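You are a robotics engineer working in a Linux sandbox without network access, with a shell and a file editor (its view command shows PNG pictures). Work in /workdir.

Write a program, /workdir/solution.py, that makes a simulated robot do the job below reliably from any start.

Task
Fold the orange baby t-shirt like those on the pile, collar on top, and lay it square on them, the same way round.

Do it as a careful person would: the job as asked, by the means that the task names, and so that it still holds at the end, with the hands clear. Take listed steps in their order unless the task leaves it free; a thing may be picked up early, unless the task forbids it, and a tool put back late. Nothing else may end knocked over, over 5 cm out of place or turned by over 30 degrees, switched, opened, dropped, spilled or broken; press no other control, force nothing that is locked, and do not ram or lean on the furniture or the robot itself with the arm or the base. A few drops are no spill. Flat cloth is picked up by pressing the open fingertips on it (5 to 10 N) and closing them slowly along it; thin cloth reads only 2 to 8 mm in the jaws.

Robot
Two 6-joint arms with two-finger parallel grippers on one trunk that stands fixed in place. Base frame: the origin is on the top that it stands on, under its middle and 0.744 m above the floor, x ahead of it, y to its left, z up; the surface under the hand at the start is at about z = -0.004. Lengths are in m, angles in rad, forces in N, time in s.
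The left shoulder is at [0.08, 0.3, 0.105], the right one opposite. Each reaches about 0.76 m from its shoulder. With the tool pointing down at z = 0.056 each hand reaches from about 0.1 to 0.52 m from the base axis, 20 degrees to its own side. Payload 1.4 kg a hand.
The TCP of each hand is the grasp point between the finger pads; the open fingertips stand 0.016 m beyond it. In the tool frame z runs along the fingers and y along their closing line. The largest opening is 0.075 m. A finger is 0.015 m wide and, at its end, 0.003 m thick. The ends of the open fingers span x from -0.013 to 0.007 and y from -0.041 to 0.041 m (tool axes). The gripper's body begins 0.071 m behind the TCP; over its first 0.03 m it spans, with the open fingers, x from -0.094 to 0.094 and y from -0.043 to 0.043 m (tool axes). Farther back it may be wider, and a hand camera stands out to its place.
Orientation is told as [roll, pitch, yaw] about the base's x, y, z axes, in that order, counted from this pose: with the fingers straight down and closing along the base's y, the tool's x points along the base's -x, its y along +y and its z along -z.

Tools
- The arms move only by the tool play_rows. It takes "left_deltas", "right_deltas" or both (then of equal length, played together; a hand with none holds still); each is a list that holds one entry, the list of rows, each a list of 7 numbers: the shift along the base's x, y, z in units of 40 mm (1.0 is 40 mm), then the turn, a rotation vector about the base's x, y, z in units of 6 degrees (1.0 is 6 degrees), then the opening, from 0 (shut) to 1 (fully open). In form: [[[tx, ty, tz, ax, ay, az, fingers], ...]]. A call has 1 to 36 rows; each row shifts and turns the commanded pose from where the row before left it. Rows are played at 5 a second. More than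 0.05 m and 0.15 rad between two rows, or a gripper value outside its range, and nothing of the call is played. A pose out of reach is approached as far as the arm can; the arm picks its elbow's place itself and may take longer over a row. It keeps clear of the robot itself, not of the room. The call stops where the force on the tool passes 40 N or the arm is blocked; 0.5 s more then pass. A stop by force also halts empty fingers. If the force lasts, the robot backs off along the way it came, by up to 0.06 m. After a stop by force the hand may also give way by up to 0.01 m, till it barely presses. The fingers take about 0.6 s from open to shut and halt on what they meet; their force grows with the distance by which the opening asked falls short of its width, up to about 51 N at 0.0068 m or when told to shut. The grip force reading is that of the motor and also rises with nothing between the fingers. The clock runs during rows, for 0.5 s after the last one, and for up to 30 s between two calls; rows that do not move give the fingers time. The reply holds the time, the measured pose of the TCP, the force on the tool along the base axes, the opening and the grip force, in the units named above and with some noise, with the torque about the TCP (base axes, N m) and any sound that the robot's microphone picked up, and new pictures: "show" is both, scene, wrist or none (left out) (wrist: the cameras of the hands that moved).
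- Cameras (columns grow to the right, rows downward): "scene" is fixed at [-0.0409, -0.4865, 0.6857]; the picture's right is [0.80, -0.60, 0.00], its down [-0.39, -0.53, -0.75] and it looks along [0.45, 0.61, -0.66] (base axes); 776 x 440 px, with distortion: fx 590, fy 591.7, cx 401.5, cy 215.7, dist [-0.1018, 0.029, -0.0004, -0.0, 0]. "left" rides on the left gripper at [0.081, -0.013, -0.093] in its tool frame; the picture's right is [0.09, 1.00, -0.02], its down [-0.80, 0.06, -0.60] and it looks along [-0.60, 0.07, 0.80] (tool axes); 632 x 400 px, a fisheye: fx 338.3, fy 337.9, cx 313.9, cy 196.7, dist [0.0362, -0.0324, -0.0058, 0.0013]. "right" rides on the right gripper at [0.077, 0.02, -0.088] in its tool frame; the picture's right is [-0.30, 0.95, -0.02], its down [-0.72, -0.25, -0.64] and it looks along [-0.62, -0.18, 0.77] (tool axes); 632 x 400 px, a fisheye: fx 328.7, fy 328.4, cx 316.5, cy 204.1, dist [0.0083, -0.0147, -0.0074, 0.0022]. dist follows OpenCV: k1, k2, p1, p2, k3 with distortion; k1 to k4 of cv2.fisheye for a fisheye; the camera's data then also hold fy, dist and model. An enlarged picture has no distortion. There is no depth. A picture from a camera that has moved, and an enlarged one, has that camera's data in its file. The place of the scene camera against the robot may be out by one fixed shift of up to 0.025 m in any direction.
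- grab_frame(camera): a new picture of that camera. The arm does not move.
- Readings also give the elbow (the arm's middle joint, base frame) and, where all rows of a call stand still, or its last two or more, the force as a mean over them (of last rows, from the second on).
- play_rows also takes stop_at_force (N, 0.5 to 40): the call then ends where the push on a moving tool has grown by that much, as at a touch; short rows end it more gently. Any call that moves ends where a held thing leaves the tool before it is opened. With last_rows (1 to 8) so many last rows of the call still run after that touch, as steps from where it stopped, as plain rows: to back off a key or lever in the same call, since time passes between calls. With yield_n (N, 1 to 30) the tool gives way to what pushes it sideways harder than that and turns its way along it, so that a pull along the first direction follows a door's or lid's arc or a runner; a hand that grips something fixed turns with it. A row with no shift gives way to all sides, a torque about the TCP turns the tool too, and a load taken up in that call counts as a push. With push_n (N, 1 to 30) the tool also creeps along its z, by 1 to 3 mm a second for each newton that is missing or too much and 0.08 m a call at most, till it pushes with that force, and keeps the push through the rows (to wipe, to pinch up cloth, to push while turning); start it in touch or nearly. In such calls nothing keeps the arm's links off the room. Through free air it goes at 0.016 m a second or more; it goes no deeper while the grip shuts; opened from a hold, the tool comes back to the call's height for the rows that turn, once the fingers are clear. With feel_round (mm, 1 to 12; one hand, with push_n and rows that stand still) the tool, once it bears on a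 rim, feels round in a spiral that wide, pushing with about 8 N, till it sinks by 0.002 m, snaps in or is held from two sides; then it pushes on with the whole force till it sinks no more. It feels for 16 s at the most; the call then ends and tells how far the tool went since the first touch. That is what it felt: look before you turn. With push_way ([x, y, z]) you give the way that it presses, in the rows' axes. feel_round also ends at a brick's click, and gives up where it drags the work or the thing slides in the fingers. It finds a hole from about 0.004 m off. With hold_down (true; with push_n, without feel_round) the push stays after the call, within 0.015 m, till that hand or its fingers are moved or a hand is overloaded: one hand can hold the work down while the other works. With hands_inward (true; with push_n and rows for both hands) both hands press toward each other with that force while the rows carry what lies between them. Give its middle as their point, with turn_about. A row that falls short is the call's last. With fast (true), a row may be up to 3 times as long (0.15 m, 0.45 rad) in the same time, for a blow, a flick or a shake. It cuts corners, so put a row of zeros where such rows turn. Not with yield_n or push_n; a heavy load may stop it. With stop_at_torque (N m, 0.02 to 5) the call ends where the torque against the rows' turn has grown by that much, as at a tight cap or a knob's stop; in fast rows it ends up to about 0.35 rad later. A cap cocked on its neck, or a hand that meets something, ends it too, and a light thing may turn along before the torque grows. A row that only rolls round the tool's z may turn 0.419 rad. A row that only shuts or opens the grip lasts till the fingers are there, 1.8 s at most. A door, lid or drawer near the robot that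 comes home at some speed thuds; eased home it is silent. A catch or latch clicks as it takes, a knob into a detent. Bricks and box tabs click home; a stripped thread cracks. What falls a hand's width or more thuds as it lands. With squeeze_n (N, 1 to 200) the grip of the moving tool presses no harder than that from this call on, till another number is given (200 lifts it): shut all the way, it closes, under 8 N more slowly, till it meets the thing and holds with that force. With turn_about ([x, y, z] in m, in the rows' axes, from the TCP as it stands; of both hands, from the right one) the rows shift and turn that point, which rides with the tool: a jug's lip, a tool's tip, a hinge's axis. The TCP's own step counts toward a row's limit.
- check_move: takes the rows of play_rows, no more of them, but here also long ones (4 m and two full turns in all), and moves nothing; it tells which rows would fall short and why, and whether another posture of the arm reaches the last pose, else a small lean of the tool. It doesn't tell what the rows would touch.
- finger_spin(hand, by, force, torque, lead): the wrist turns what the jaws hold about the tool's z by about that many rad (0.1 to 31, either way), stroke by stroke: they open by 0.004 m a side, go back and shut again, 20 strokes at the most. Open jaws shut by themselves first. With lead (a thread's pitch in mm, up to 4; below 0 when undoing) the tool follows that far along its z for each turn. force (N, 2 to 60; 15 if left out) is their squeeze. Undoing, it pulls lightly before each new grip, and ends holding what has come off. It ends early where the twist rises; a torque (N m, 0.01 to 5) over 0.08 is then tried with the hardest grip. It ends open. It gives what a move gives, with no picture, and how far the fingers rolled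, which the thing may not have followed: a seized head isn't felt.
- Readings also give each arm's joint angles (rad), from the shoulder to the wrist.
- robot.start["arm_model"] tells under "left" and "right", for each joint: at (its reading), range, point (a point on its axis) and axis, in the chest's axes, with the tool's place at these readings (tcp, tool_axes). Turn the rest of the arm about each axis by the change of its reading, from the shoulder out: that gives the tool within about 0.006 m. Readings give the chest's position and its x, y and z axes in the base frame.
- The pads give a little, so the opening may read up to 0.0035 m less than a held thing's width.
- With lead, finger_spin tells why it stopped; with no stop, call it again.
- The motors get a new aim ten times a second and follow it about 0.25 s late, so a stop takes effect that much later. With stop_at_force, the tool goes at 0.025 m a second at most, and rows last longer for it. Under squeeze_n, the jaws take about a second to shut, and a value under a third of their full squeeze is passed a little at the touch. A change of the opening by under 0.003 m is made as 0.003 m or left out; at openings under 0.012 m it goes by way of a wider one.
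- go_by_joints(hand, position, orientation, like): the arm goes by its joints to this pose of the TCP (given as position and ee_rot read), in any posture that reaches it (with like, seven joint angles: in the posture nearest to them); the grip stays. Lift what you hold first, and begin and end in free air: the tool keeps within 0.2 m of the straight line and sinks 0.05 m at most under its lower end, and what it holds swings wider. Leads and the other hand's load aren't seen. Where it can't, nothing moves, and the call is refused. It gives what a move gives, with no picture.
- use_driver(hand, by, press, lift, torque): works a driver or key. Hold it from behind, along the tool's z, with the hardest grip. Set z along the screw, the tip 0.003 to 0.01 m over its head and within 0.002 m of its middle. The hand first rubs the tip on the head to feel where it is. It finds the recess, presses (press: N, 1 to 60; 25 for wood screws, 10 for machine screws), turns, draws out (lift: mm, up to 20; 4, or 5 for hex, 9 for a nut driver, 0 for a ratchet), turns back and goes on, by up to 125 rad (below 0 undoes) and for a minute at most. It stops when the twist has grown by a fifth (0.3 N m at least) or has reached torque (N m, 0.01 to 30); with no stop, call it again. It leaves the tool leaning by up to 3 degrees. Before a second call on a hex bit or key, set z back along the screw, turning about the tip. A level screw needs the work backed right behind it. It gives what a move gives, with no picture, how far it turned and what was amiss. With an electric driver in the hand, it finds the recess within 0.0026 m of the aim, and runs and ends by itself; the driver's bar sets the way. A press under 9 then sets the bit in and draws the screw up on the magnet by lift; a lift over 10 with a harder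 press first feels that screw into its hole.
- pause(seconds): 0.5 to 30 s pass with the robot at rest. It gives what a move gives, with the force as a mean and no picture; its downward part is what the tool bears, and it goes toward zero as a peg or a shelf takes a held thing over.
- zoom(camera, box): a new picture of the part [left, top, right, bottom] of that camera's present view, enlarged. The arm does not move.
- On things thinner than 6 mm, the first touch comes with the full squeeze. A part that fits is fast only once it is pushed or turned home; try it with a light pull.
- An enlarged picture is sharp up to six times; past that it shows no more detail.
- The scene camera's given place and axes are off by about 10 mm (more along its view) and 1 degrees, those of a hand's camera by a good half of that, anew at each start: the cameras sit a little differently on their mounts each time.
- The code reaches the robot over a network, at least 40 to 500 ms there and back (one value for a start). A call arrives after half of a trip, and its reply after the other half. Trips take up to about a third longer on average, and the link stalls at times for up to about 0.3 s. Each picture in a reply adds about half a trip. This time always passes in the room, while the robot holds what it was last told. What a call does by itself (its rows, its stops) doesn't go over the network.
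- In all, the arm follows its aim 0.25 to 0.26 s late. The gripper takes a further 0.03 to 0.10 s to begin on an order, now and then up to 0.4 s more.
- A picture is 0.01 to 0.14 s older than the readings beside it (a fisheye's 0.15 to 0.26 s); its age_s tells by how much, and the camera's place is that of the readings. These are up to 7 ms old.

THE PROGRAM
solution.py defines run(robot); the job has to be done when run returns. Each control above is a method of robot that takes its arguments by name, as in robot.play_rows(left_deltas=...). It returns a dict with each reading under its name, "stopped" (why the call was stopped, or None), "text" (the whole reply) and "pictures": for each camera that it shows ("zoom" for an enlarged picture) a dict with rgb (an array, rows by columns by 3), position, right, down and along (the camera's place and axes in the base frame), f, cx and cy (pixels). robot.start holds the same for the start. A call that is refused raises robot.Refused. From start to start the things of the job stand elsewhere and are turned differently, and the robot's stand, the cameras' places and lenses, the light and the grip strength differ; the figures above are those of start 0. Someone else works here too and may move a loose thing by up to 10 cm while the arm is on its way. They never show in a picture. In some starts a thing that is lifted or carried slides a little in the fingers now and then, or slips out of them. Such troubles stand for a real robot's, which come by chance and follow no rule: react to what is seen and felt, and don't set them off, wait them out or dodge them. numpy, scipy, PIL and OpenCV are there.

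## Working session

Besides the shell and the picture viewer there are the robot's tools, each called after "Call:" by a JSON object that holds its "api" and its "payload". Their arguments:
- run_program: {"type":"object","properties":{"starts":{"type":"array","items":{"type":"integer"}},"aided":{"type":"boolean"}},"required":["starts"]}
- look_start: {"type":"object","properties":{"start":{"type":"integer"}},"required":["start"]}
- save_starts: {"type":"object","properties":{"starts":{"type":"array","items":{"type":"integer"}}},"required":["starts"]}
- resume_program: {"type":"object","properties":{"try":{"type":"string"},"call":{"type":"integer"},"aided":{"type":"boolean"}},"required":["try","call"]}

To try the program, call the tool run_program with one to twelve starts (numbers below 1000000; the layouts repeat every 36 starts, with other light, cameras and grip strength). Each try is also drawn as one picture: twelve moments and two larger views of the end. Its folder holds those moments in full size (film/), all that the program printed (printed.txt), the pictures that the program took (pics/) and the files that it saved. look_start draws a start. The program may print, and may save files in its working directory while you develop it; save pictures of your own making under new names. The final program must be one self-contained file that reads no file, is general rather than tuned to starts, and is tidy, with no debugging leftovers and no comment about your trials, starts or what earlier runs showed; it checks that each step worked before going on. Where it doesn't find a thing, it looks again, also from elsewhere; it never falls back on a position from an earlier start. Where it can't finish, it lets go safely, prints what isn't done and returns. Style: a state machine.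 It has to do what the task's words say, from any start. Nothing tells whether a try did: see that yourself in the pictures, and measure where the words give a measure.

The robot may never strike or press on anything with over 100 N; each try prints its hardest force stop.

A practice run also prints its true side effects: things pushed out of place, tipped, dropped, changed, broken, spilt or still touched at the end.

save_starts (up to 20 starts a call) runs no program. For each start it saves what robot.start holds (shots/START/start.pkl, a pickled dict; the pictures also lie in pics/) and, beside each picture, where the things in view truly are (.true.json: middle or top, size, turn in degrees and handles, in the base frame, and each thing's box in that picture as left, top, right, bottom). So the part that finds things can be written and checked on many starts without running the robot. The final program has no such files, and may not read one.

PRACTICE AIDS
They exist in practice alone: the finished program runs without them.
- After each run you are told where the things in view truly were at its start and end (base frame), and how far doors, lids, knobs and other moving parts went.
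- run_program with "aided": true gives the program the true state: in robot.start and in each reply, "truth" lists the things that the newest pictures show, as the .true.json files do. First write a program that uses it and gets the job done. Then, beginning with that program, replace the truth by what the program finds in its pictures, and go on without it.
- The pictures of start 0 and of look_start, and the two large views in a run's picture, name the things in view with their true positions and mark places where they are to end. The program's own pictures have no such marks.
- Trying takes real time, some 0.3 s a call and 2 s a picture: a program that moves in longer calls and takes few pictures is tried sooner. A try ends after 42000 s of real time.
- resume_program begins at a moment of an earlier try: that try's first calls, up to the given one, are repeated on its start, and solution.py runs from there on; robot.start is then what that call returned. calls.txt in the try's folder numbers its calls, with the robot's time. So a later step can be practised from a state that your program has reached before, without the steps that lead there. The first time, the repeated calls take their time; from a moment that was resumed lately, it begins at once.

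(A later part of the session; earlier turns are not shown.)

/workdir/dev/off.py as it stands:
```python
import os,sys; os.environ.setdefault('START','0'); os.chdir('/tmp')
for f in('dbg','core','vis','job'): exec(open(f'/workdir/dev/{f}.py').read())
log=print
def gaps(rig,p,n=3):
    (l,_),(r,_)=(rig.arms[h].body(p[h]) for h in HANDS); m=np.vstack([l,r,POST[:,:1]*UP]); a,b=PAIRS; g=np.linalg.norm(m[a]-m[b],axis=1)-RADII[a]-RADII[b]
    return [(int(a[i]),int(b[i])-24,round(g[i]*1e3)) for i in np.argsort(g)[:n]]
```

View /workdir/dev/m.png

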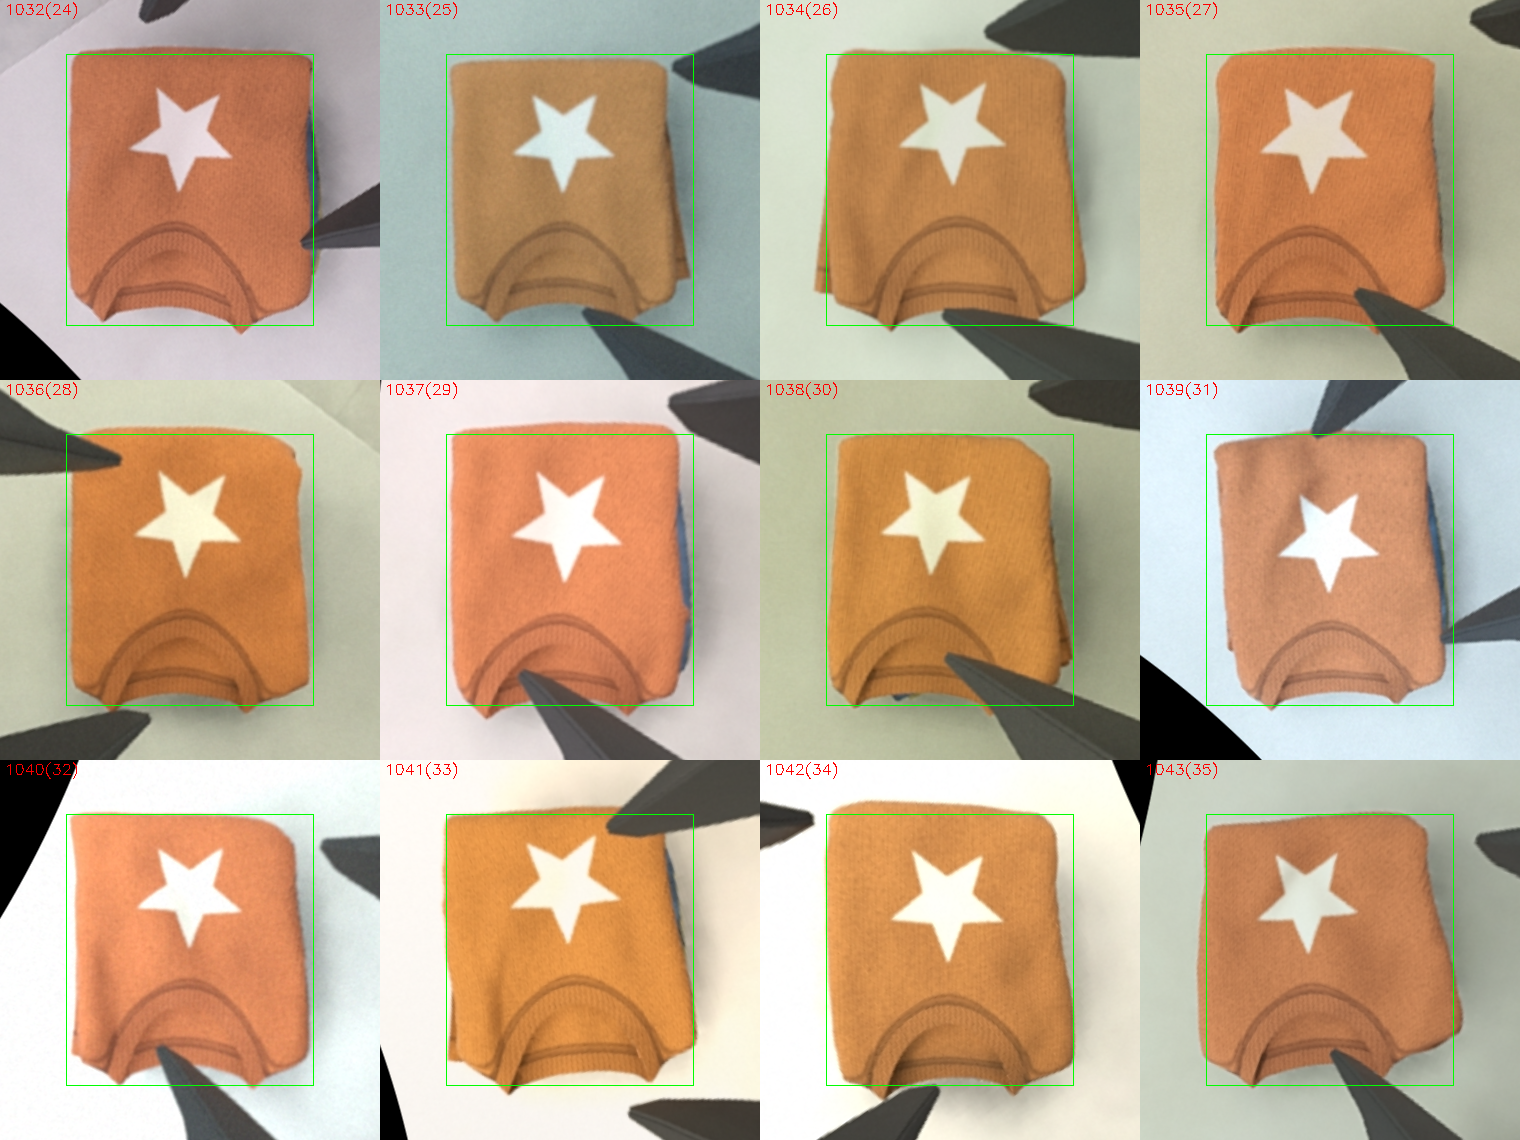

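View /workdir/runs/061_start1042/film.png

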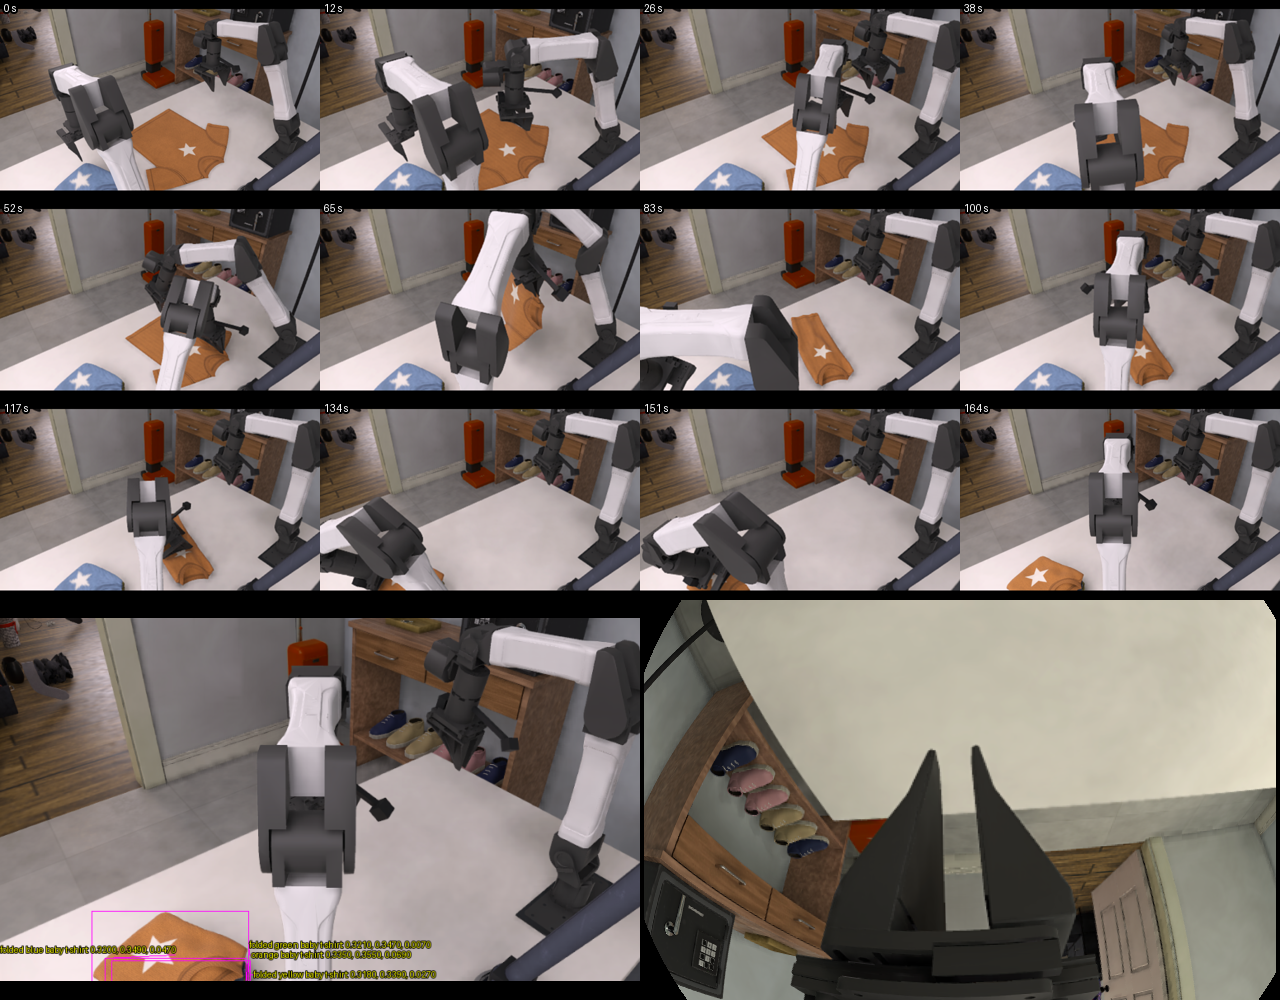

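Call:
{"api": "run_program", "payload": {"starts": [1044,1045,1046,1047,1048,1049,1050,1051,1052,1053,1054,1055]}}

```text
start 1044: the program ran to its end; ended at 162 s after 91 calls; force stops 0; side effects: none; picture: runs/062_start1044/film.png
truly, at the start (base frame, m): orange baby t-shirt middle [0.314, -0.034, -0.002], its own corners (two of the hem, then the upper outer ends) [[0.501, -0.161, -0.002], [0.489, 0.108, 0.0], [0.217, 0.171, -0.001], [0.235, -0.247, -0.001]], the middle of its top edge [0.153, -0.041, -0.002], 100% lying open; folded blue baby t-shirt middle [0.328, 0.35, 0.046], turned 108.0 degrees; folded yellow baby t-shirt middle [0.325, 0.339, 0.026], turned 109.0 degrees; folded green baby t-shirt middle [0.328, 0.347, 0.006], turned 107.0 degrees
truly, at the end (base frame, m): orange baby t-shirt middle [0.332, 0.358, 0.068], its own corners (two of the hem, then the upper outer ends) [[0.267, 0.304, 0.066], [0.24, 0.361, 0.064], [0.339, 0.321, 0.067], [0.291, 0.387, 0.069]], the middle of its top edge [0.241, 0.342, 0.063], 28% lying open; folded blue baby t-shirt middle [0.328, 0.35, 0.046], turned 108.0 degrees; folded yellow baby t-shirt middle [0.325, 0.339, 0.026], turned 109.0 degrees; folded green baby t-shirt middle [0.328, 0.347, 0.006], turned 107.0 degrees
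The shirt is folded and lies on the pile.

start 1045: the program ran to its end; ended at 155 s after 90 calls; force stops 0; side effects: none; picture: runs/062_start1045/film.png
truly, at the start (base frame, m): orange baby t-shirt middle [0.322, 0.052, -0.004], its own corners (two of the hem, then the upper outer ends) [[0.476, -0.114, -0.004], [0.526, 0.15, -0.002], [0.275, 0.274, -0.004], [0.197, -0.137, -0.003]], the middle of its top edge [0.164, 0.082, -0.005], 100% lying open; folded blue baby t-shirt middle [0.359, 0.402, 0.044], turned 67.0 degrees; folded yellow baby t-shirt middle [0.355, 0.406, 0.024], turned 68.0 degrees; folded green baby t-shirt middle [0.362, 0.408, 0.004], turned 66.0 degrees
truly, at the end (base frame, m): orange baby t-shirt middle [0.36, 0.405, 0.065], its own corners (two of the hem, then the upper outer ends) [[0.268, 0.413, 0.064], [0.284, 0.465, 0.064], [0.338, 0.364, 0.063], [0.332, 0.442, 0.068]], the middle of its top edge [0.285, 0.438, 0.061], 28% lying open; folded blue baby t-shirt middle [0.359, 0.402, 0.044], turned 67.0 degrees; folded yellow baby t-shirt middle [0.355, 0.406, 0.024], turned 68.0 degrees; folded green baby t-shirt middle [0.362, 0.408, 0.004], turned 66.0 degrees
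The shirt is folded and lies on the pile.

start 1046: the program ran to its end; ended at 162 s after 90 calls; force stops 0; side effects: none; picture: runs/062_start1046/film.png
truly, at the start (base frame, m): orange baby t-shirt middle [0.316, 0.09, -0.007], its own corners (two of the hem, then the upper outer ends) [[0.502, -0.04, -0.007], [0.494, 0.23, -0.005], [0.223, 0.297, -0.006], [0.234, -0.121, -0.006]], the middle of its top edge [0.155, 0.086, -0.007], 100% lying open; folded blue baby t-shirt middle [0.418, 0.556, 0.041], turned 107.0 degrees; folded yellow baby t-shirt middle [0.416, 0.545, 0.021], turned 108.0 degrees; folded green baby t-shirt middle [0.419, 0.553, 0.001], turned 105.0 degrees
truly, at the end (base frame, m): orange baby t-shirt middle [0.42, 0.554, 0.062], its own corners (two of the hem, then the upper outer ends) [[0.34, 0.498, 0.066], [0.316, 0.55, 0.059], [0.443, 0.507, 0.06], [0.396, 0.566, 0.063]], the middle of its top edge [0.342, 0.539, 0.06], 28% lying open
The shirt is folded and lies on the pile.

start 1047: the program ran to its end; ended at 155 s after 90 calls; force stops 0; side effects: none; picture: runs/062_start1047/film.png
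truly, at the start (base frame, m): orange baby t-shirt middle [0.278, 0.133, -0.006], its own corners (two of the hem, then the upper outer ends) [[0.486, 0.045, -0.006], [0.423, 0.306, -0.004], [0.143, 0.315, -0.005], [0.242, -0.091, -0.005]], the middle of its top edge [0.121, 0.095, -0.007], 100% lying open; folded blue baby t-shirt middle [0.287, 0.48, 0.042], turned 79.0 degrees; folded yellow baby t-shirt middle [0.283, 0.485, 0.022], turned 81.0 degrees; folded green baby t-shirt middle [0.29, 0.49, 0.001], turned 78.0 degrees
truly, at the end (base frame, m): orange baby t-shirt middle [0.297, 0.486, 0.064], its own corners (two of the hem, then the upper outer ends) [[0.22, 0.487, 0.066], [0.214, 0.524, 0.062], [0.277, 0.443, 0.062], [0.261, 0.53, 0.067]], the middle of its top edge [0.215, 0.51, 0.063], 27% lying open; folded blue baby t-shirt middle [0.287, 0.48, 0.042], turned 79.0 degrees; folded yellow baby t-shirt middle [0.283, 0.485, 0.022], turned 81.0 degrees; folded green baby t-shirt middle [0.29, 0.49, 0.001], turned 78.0 degrees
The shirt is folded and lies on the pile.

start 1048: the program ran to its end; ended at 188 s after 106 calls; force stops 0; side effects: none; picture: runs/062_start1048/film.png
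truly, at the start (base frame, m): orange baby t-shirt middle [0.348, -0.004, -0.006], its own corners (two of the hem, then the upper outer ends) [[0.526, -0.144, -0.006], [0.534, 0.125, -0.004], [0.266, 0.207, -0.005], [0.254, -0.211, -0.005]], the middle of its top edge [0.187, 0.001, -0.006], 100% lying open; folded blue baby t-shirt middle [0.397, 0.419, 0.042], turned 105.0 degrees; folded yellow baby t-shirt middle [0.394, 0.409, 0.022], turned 106.0 degrees; folded green baby t-shirt middle [0.398, 0.416, 0.002], turned 104.0 degrees
truly, at the end (base frame, m): orange baby t-shirt middle [0.403, 0.413, 0.064], its own corners (two of the hem, then the upper outer ends) [[0.329, 0.365, 0.063], [0.315, 0.432, 0.061], [0.417, 0.379, 0.061], [0.352, 0.437, 0.066]], the middle of its top edge [0.315, 0.389, 0.06], 28% lying open; folded blue baby t-shirt middle [0.397, 0.419, 0.042], turned 105.0 degrees; folded yellow baby t-shirt middle [0.394, 0.409, 0.022], turned 106.0 degrees; folded green baby t-shirt middle [0.398, 0.416, 0.002], turned 104.0 degrees
The shirt is folded and lies on the pile.

start 1049: the program ran to its end; ended at 150 s after 90 calls; force stops 0; side effects: none; picture: runs/062_start1049/film.png
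truly, at the start (base frame, m): orange baby t-shirt middle [0.323, 0.02, -0.003], its own corners (two of the hem, then the upper outer ends) [[0.506, -0.113, -0.003], [0.503, 0.156, -0.001], [0.233, 0.229, -0.002], [0.237, -0.189, -0.002]], the middle of its top edge [0.162, 0.019, -0.003], 100% lying open; folded blue baby t-shirt middle [0.248, 0.405, 0.045], turned 122.0 degrees; folded yellow baby t-shirt middle [0.248, 0.399, 0.025], turned 123.0 degrees; folded green baby t-shirt middle [0.25, 0.406, 0.005], turned 120.0 degrees
truly, at the end (base frame, m): orange baby t-shirt middle [0.262, 0.416, 0.067], its own corners (two of the hem, then the upper outer ends) [[0.23, 0.337, 0.062], [0.167, 0.406, 0.065], [0.286, 0.38, 0.066], [0.209, 0.428, 0.068]], the middle of its top edge [0.184, 0.37, 0.057], 29% lying open; folded blue baby t-shirt middle [0.248, 0.405, 0.045], turned 122.0 degrees
The shirt is folded and lies on the pile.

start 1050: the program ran to its end; ended at 156 s after 90 calls; force stops 0; side effects: none; picture: runs/062_start1050/film.png
truly, at the start (base frame, m): orange baby t-shirt middle [0.347, 0.028, -0.004], its own corners (two of the hem, then the upper outer ends) [[0.513, -0.125, -0.004], [0.542, 0.142, -0.002], [0.282, 0.245, -0.003], [0.237, -0.17, -0.003]], the middle of its top edge [0.187, 0.045, -0.005], 100% lying open; folded blue baby t-shirt middle [0.393, 0.396, 0.044], turned 78.0 degrees; folded yellow baby t-shirt middle [0.389, 0.401, 0.024], turned 79.0 degrees; folded green baby t-shirt middle [0.396, 0.406, 0.004], turned 76.0 degrees
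truly, at the end (base frame, m): orange baby t-shirt middle [0.402, 0.399, 0.066], its own corners (two of the hem, then the upper outer ends) [[0.309, 0.373, 0.066], [0.323, 0.443, 0.063], [0.393, 0.355, 0.063], [0.371, 0.434, 0.067]], the middle of its top edge [0.32, 0.426, 0.062], 27% lying open; folded blue baby t-shirt middle [0.393, 0.396, 0.044], turned 78.0 degrees; folded yellow baby t-shirt middle [0.389, 0.401, 0.024], turned 79.0 degrees; folded green baby t-shirt middle [0.396, 0.406, 0.004], turned 76.0 degrees
The shirt is folded and lies on the pile.

start 1051: the program ran to its end; ended at 161 s after 91 calls; force stops 0; side effects: none; picture: runs/062_start1051/film.png
truly, at the start (base frame, m): orange baby t-shirt middle [0.278, -0.045, 0.002], its own corners (two of the hem, then the upper outer ends) [[0.464, -0.174, 0.001], [0.456, 0.095, 0.004], [0.184, 0.161, 0.002], [0.197, -0.257, 0.003]], the middle of its top edge [0.117, -0.051, 0.001], 100% lying open; folded blue baby t-shirt middle [0.312, 0.329, 0.049], turned 128.0 degrees; folded yellow baby t-shirt middle [0.313, 0.325, 0.029], turned 129.0 degrees; folded green baby t-shirt middle [0.314, 0.333, 0.009], turned 126.0 degrees
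truly, at the end (base frame, m): orange baby t-shirt middle [0.32, 0.338, 0.07], its own corners (two of the hem, then the upper outer ends) [[0.272, 0.278, 0.072], [0.241, 0.315, 0.069], [0.331, 0.291, 0.069], [0.26, 0.354, 0.073]], the middle of its top edge [0.245, 0.284, 0.064], 29% lying open; folded yellow baby t-shirt middle [0.313, 0.325, 0.029], turned 129.0 degrees; folded green baby t-shirt middle [0.314, 0.333, 0.009], turned 126.0 degrees
The shirt is folded and lies on the pile.

start 1052: the program ran to its end; ended at 163 s after 90 calls; force stops 0; side effects: none; picture: runs/062_start1052/film.png
truly, at the start (base frame, m): orange baby t-shirt middle [0.369, 0.131, -0.004], its own corners (two of the hem, then the upper outer ends) [[0.524, -0.034, -0.005], [0.572, 0.231, -0.002], [0.32, 0.352, -0.004], [0.245, -0.059, -0.004]], the middle of its top edge [0.211, 0.16, -0.005], 100% lying open; folded blue baby t-shirt middle [0.473, 0.439, 0.044], turned 88.0 degrees; folded yellow baby t-shirt middle [0.467, 0.433, 0.023], turned 90.0 degrees; folded green baby t-shirt middle [0.473, 0.441, 0.003], turned 87.0 degrees
truly, at the end (base frame, m): orange baby t-shirt middle [0.474, 0.441, 0.066], its own corners (two of the hem, then the upper outer ends) [[0.39, 0.407, 0.066], [0.383, 0.472, 0.062], [0.477, 0.396, 0.064], [0.439, 0.487, 0.068]], the middle of its top edge [0.388, 0.447, 0.061], 27% lying open; folded blue baby t-shirt middle [0.473, 0.439, 0.044], turned 88.0 degrees; folded yellow baby t-shirt middle [0.467, 0.433, 0.023], turned 90.0 degrees; folded green baby t-shirt middle [0.473, 0.441, 0.003], turned 87.0 degrees
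The shirt is folded and lies on the pile.

start 1053: the program ran to its end; ended at 171 s after 90 calls; force stops 0; side effects: none; picture: runs/062_start1053/film.png
truly, at the start (base frame, m): orange baby t-shirt middle [0.359, 0.115, 0.0], its own corners (two of the hem, then the upper outer ends) [[0.517, -0.048, -0.001], [0.56, 0.218, 0.002], [0.306, 0.335, 0.0], [0.239, -0.077, 0.0]], the middle of its top edge [0.2, 0.141, -0.001], 100% lying open; folded blue baby t-shirt middle [0.33, 0.476, 0.047], turned 122.0 degrees; folded yellow baby t-shirt middle [0.33, 0.472, 0.027], turned 123.0 degrees; folded green baby t-shirt middle [0.332, 0.478, 0.007], turned 120.0 degrees
truly, at the end (base frame, m): orange baby t-shirt middle [0.337, 0.483, 0.069], its own corners (two of the hem, then the upper outer ends) [[0.279, 0.426, 0.073], [0.254, 0.461, 0.068], [0.359, 0.451, 0.067], [0.28, 0.485, 0.074]], the middle of its top edge [0.26, 0.437, 0.07], 28% lying open; folded blue baby t-shirt middle [0.33, 0.476, 0.047], turned 122.0 degrees; folded yellow baby t-shirt middle [0.33, 0.472, 0.027], turned 123.0 degrees
The shirt is folded and lies on the pile.

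start 1054: the program ran to its end; ended at 161 s after 90 calls; force stops 0; side effects: none; picture: runs/062_start1054/film.png
truly, at the start (base frame, m): orange baby t-shirt middle [0.322, 0.086, -0.008], its own corners (two of the hem, then the upper outer ends) [[0.503, -0.05, -0.008], [0.505, 0.219, -0.006], [0.236, 0.295, -0.007], [0.233, -0.123, -0.007]], the middle of its top edge [0.161, 0.087, -0.008], 100% lying open; folded blue baby t-shirt middle [0.473, 0.412, 0.04], turned 48.0 degrees; folded yellow baby t-shirt middle [0.469, 0.411, 0.02], turned 50.0 degrees; folded green baby t-shirt middle [0.477, 0.41, 0.0], turned 47.0 degrees
truly, at the end (base frame, m): orange baby t-shirt middle [0.471, 0.406, 0.062], its own corners (two of the hem, then the upper outer ends) [[0.417, 0.411, 0.056], [0.45, 0.461, 0.053], [0.445, 0.37, 0.061], [0.439, 0.471, 0.058]], the middle of its top edge [0.393, 0.476, 0.037], 31% lying open; folded blue baby t-shirt middle [0.473, 0.412, 0.04], turned 48.0 degrees; folded yellow baby t-shirt middle [0.469, 0.411, 0.02], turned 50.0 degrees; folded green baby t-shirt middle [0.477, 0.41, 0.0], turned 47.0 degrees
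The shirt is folded and lies on the pile.

start 1055: the program ran to its end; ended at 164 s after 91 calls; force stops 0; side effects: none; picture: runs/062_start1055/film.png
truly, at the start (base frame, m): orange baby t-shirt middle [0.373, 0.111, -0.004], its own corners (two of the hem, then the upper outer ends) [[0.553, -0.027, -0.005], [0.557, 0.242, -0.002], [0.289, 0.322, -0.004], [0.282, -0.096, -0.004]], the middle of its top edge [0.212, 0.114, -0.005], 100% lying open; folded blue baby t-shirt middle [0.328, 0.557, 0.043], turned 51.0 degrees; folded yellow baby t-shirt middle [0.324, 0.555, 0.023], turned 52.0 degrees; folded green baby t-shirt middle [0.332, 0.555, 0.003], turned 49.0 degrees
truly, at the end (base frame, m): orange baby t-shirt middle [0.335, 0.553, 0.065], its own corners (two of the hem, then the upper outer ends) [[0.269, 0.581, 0.063], [0.31, 0.638, 0.058], [0.306, 0.505, 0.062], [0.315, 0.603, 0.064]], the middle of its top edge [0.259, 0.617, 0.053], 29% lying open
The shirt is folded and lies on the pile.
```

```bash
cd /workdir && python dev/fv.py 062 4 380; ls runs/062_start1054/pics | tail -12; cat runs/062_start1048/calls.txt | cut -c1-100 | awk '{print $1,$2,$3,$4,$5}' | tr '\n' ';' | cut -c1-3000
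```

```text
1044 [177,148] -0deg; 1045 [178,163] -2deg; 1046 [177,151] -5deg; 1047 [177,159] 2deg; 1048 [175,161] -2deg; 1049 [188,172] 4deg; 1050 [175,156] 6deg; 1051 [197,164] -4deg; 1052 [173,149] 4deg; 1053 [177,152] 2deg; 1054 [197,158] 9deg; 1055 [180,153] 1deg
069_left.json
069_left.png
074_left.json
074_left.png
078_left.json
078_left.png
082_left.json
082_left.png
091_left.json
091_left.png
107_left.json
107_left.png
1 0.1 s check_move ;2 1.9 s play_rows ;3 2.2 s check_move ;4 5.4 s play_rows ;5 5.6 s grab_frame ;6 6.1 s check_move ;7 8.6 s play_rows ;8 9.0 s grab_frame ;9 9.5 s check_move ;10 12.7 s play_rows ;11 12.9 s grab_frame ;12 13.3 s check_move ;13 16.3 s play_rows ;14 16.5 s grab_frame ;15 17.0 s check_move ;16 21.8 s play_rows ;17 22.1 s check_move ;18 24.8 s play_rows ;19 25.1 s grab_frame ;20 25.5 s check_move ;21 28.1 s play_rows ;22 28.3 s grab_frame ;23 28.7 s check_move ;24 31.9 s play_rows ;25 32.1 s grab_frame ;26 32.6 s check_move ;27 35.5 s play_rows ;28 35.8 s grab_frame ;29 36.2 s check_move ;30 38.8 s play_rows ;31 39.0 s grab_frame ;32 39.5 s check_move ;33 42.6 s play_rows ;34 42.9 s check_move ;35 45.4 s play_rows ;36 45.6 s grab_frame ;37 47.0 s play_rows ;38 50.0 s play_rows ;39 52.3 s play_rows ;40 53.5 s play_rows ;41 54.0 s check_move ;42 56.7 s play_rows ;43 56.9 s grab_frame ;44 58.3 s play_rows ;45 61.3 s play_rows ;46 63.6 s play_rows ;47 64.8 s play_rows ;48 69.4 s play_rows ;49 76.1 s play_rows ;50 82.2 s play_rows ;51 83.8 s play_rows ;52 84.1 s check_move ;53 86.7 s play_rows ;54 87.0 s check_move ;55 92.3 s play_rows ;56 92.5 s grab_frame ;57 93.1 s check_move ;58 95.0 s play_rows ;59 95.2 s grab_frame ;60 95.9 s check_move ;61 103.9 s play_rows ;62 107.1 s play_rows ;63 107.3 s grab_frame ;64 107.8 s check_move ;65 110.8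 s play_rows ;66 111.0 s grab_frame ;67 112.3 s check_move ;68 112.7 s check_move ;69 115.0 s play_rows ;70 115.3 s grab_frame ;71 116.6 s play_rows ;72 119.7 s play_rows ;73 122.1 s play_rows ;74 123.2 s play_rows ;75 124.6 s play_rows ;76 126.2 s play_rows ;77 126.6 s check_move ;78 129.1 s play_rows ;79 129.3 s grab_frame ;80 130.6 s check_move ;81 130.9 s check_move ;82 133.3 s play_rows ;83 133.6 s grab_frame ;84 134.9 s play_rows ;85 138.1 s play_rows ;86 140.5 s play_rows ;87 141.8 s play_rows ;88 148.9 s play_rows ;89 149.2 s grab_frame ;90 155.1 s play_rows ;91 156.9 s play_rows ;92 160.6 s play_rows ;93 161.0 s check_move ;94 162.9 s play_rows ;95 166.3 s play_rows ;96 169.7 s play_rows ;97 173.1 s play_rows ;98 176.4 s play_rows ;99 177.6 s play_rows ;100 177.9 s check_move ;101 180.4 s play_rows ;102 180.6 s grab_frame ;103 181.0 s check_move ;104 182.4 s play_rows ;105 182.8 s check_move ;106 187.4 s play_rows ;
```

View /workdir/dev/m.png

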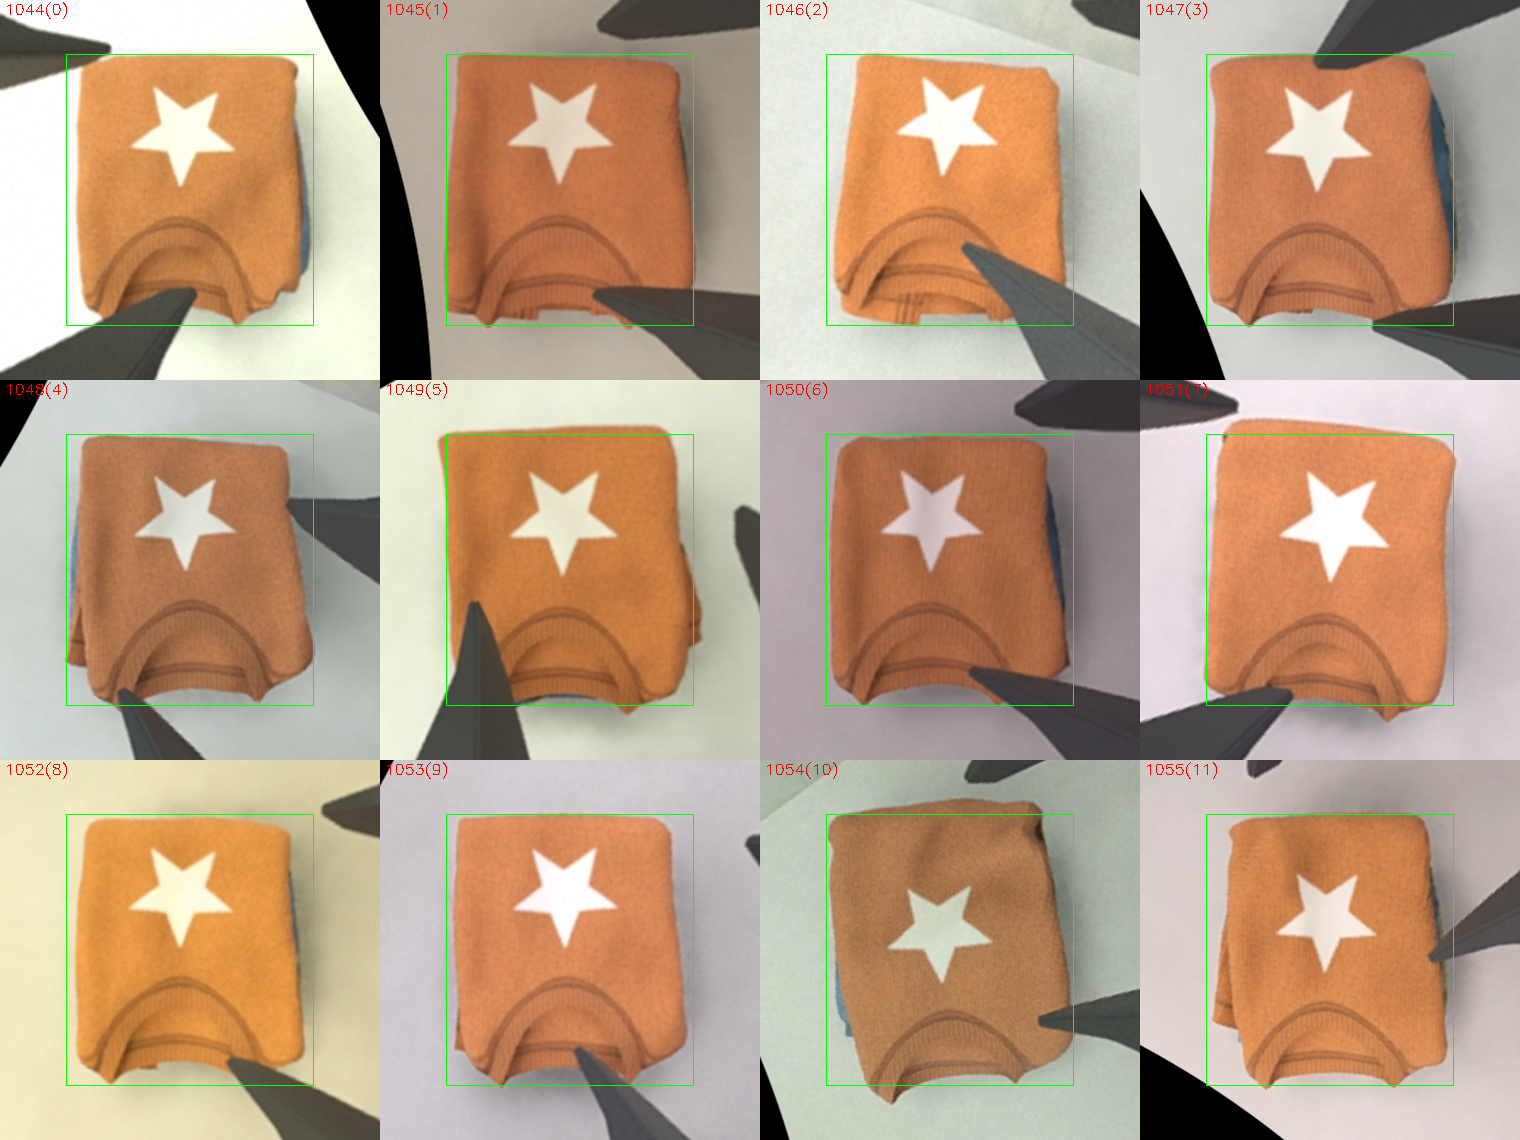

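View /workdir/runs/062_start1054/film.png

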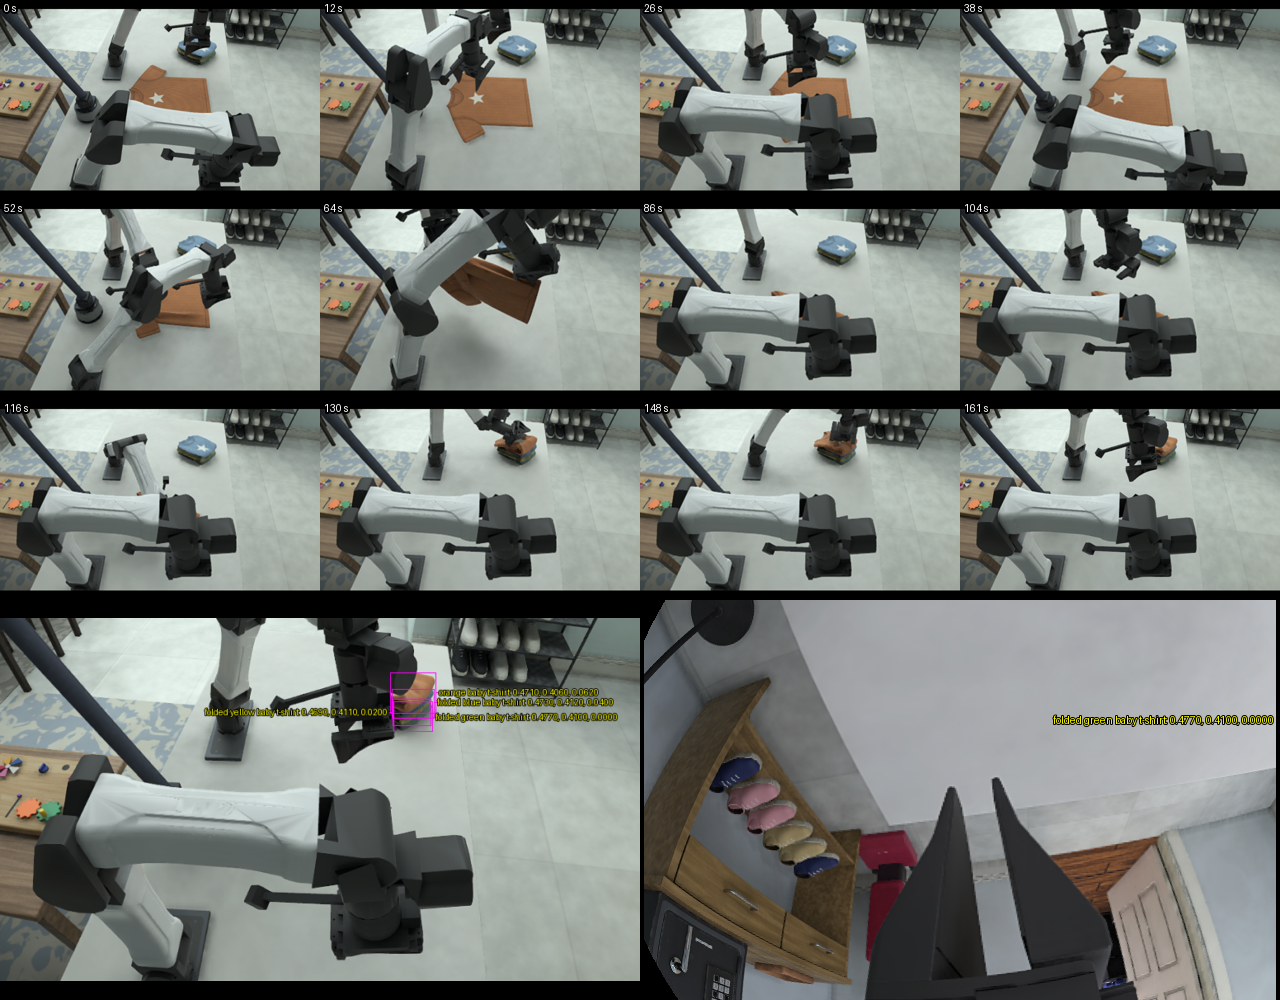

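```bash
cd /workdir && d=runs/062_start1054; ls $d/film; python - <<'E'
import cv2,glob,numpy as np
d='/workdir/runs/062_start1054'
a=[cv2.resize(cv2.imread(f'{d}/pics/{n}_left.png'),(632,400)) for n in ('078','082','091','107')]
fs=sorted(glob.glob(d+'/film/*.png'))
b=[]
for f in fs[9:11]:
    im=cv2.imread(f); h,w=im.shape[:2]; b.append(cv2.resize(im[0:int(h*.4),int(w*.43):int(w*.79)],(632,400),interpolation=cv2.INTER_CUBIC))
cv2.imwrite('/workdir/dev/m.png',np.vstack([np.hstack(a[:2]),np.hstack(a[2:]),np.hstack(b)]))
E
sed -n 60,90p $d/calls.txt | tr '\n' ';'
```

```text
00_0s.png
01_12s.png
02_26s.png
03_38s.png
04_52s.png
05_64s.png
06_86s.png
07_104s.png
08_116s.png
09_130s.png
10_148s.png
11_161s.png
60 100.3 s grab_frame;61 100.8 s check_move;62 103.9 s play_rows;63 104.0 s grab_frame;64 105.5 s check_move;65 105.7 s check_move;66 108.0 s play_rows;67 108.2 s grab_frame;68 109.4 s play_rows;69 112.4 s play_rows;70 114.7 s play_rows;71 115.8 s play_rows;72 123.0 s play_rows;73 123.2 s grab_frame;74 128.8 s play_rows;75 130.4 s play_rows;76 133.9 s play_rows;77 134.9 s check_move;78 138.0 s play_rows;79 141.3 s play_rows;80 144.6 s play_rows;81 147.9 s play_rows;82 151.4 s play_rows;83 152.5 s play_rows;84 152.7 s check_move;85 154.4 s play_rows;86 154.6 s grab_frame;87 154.9 s check_move;88 156.2 s play_rows;89 156.5 s check_move;90 161.2 s play_rows;
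```

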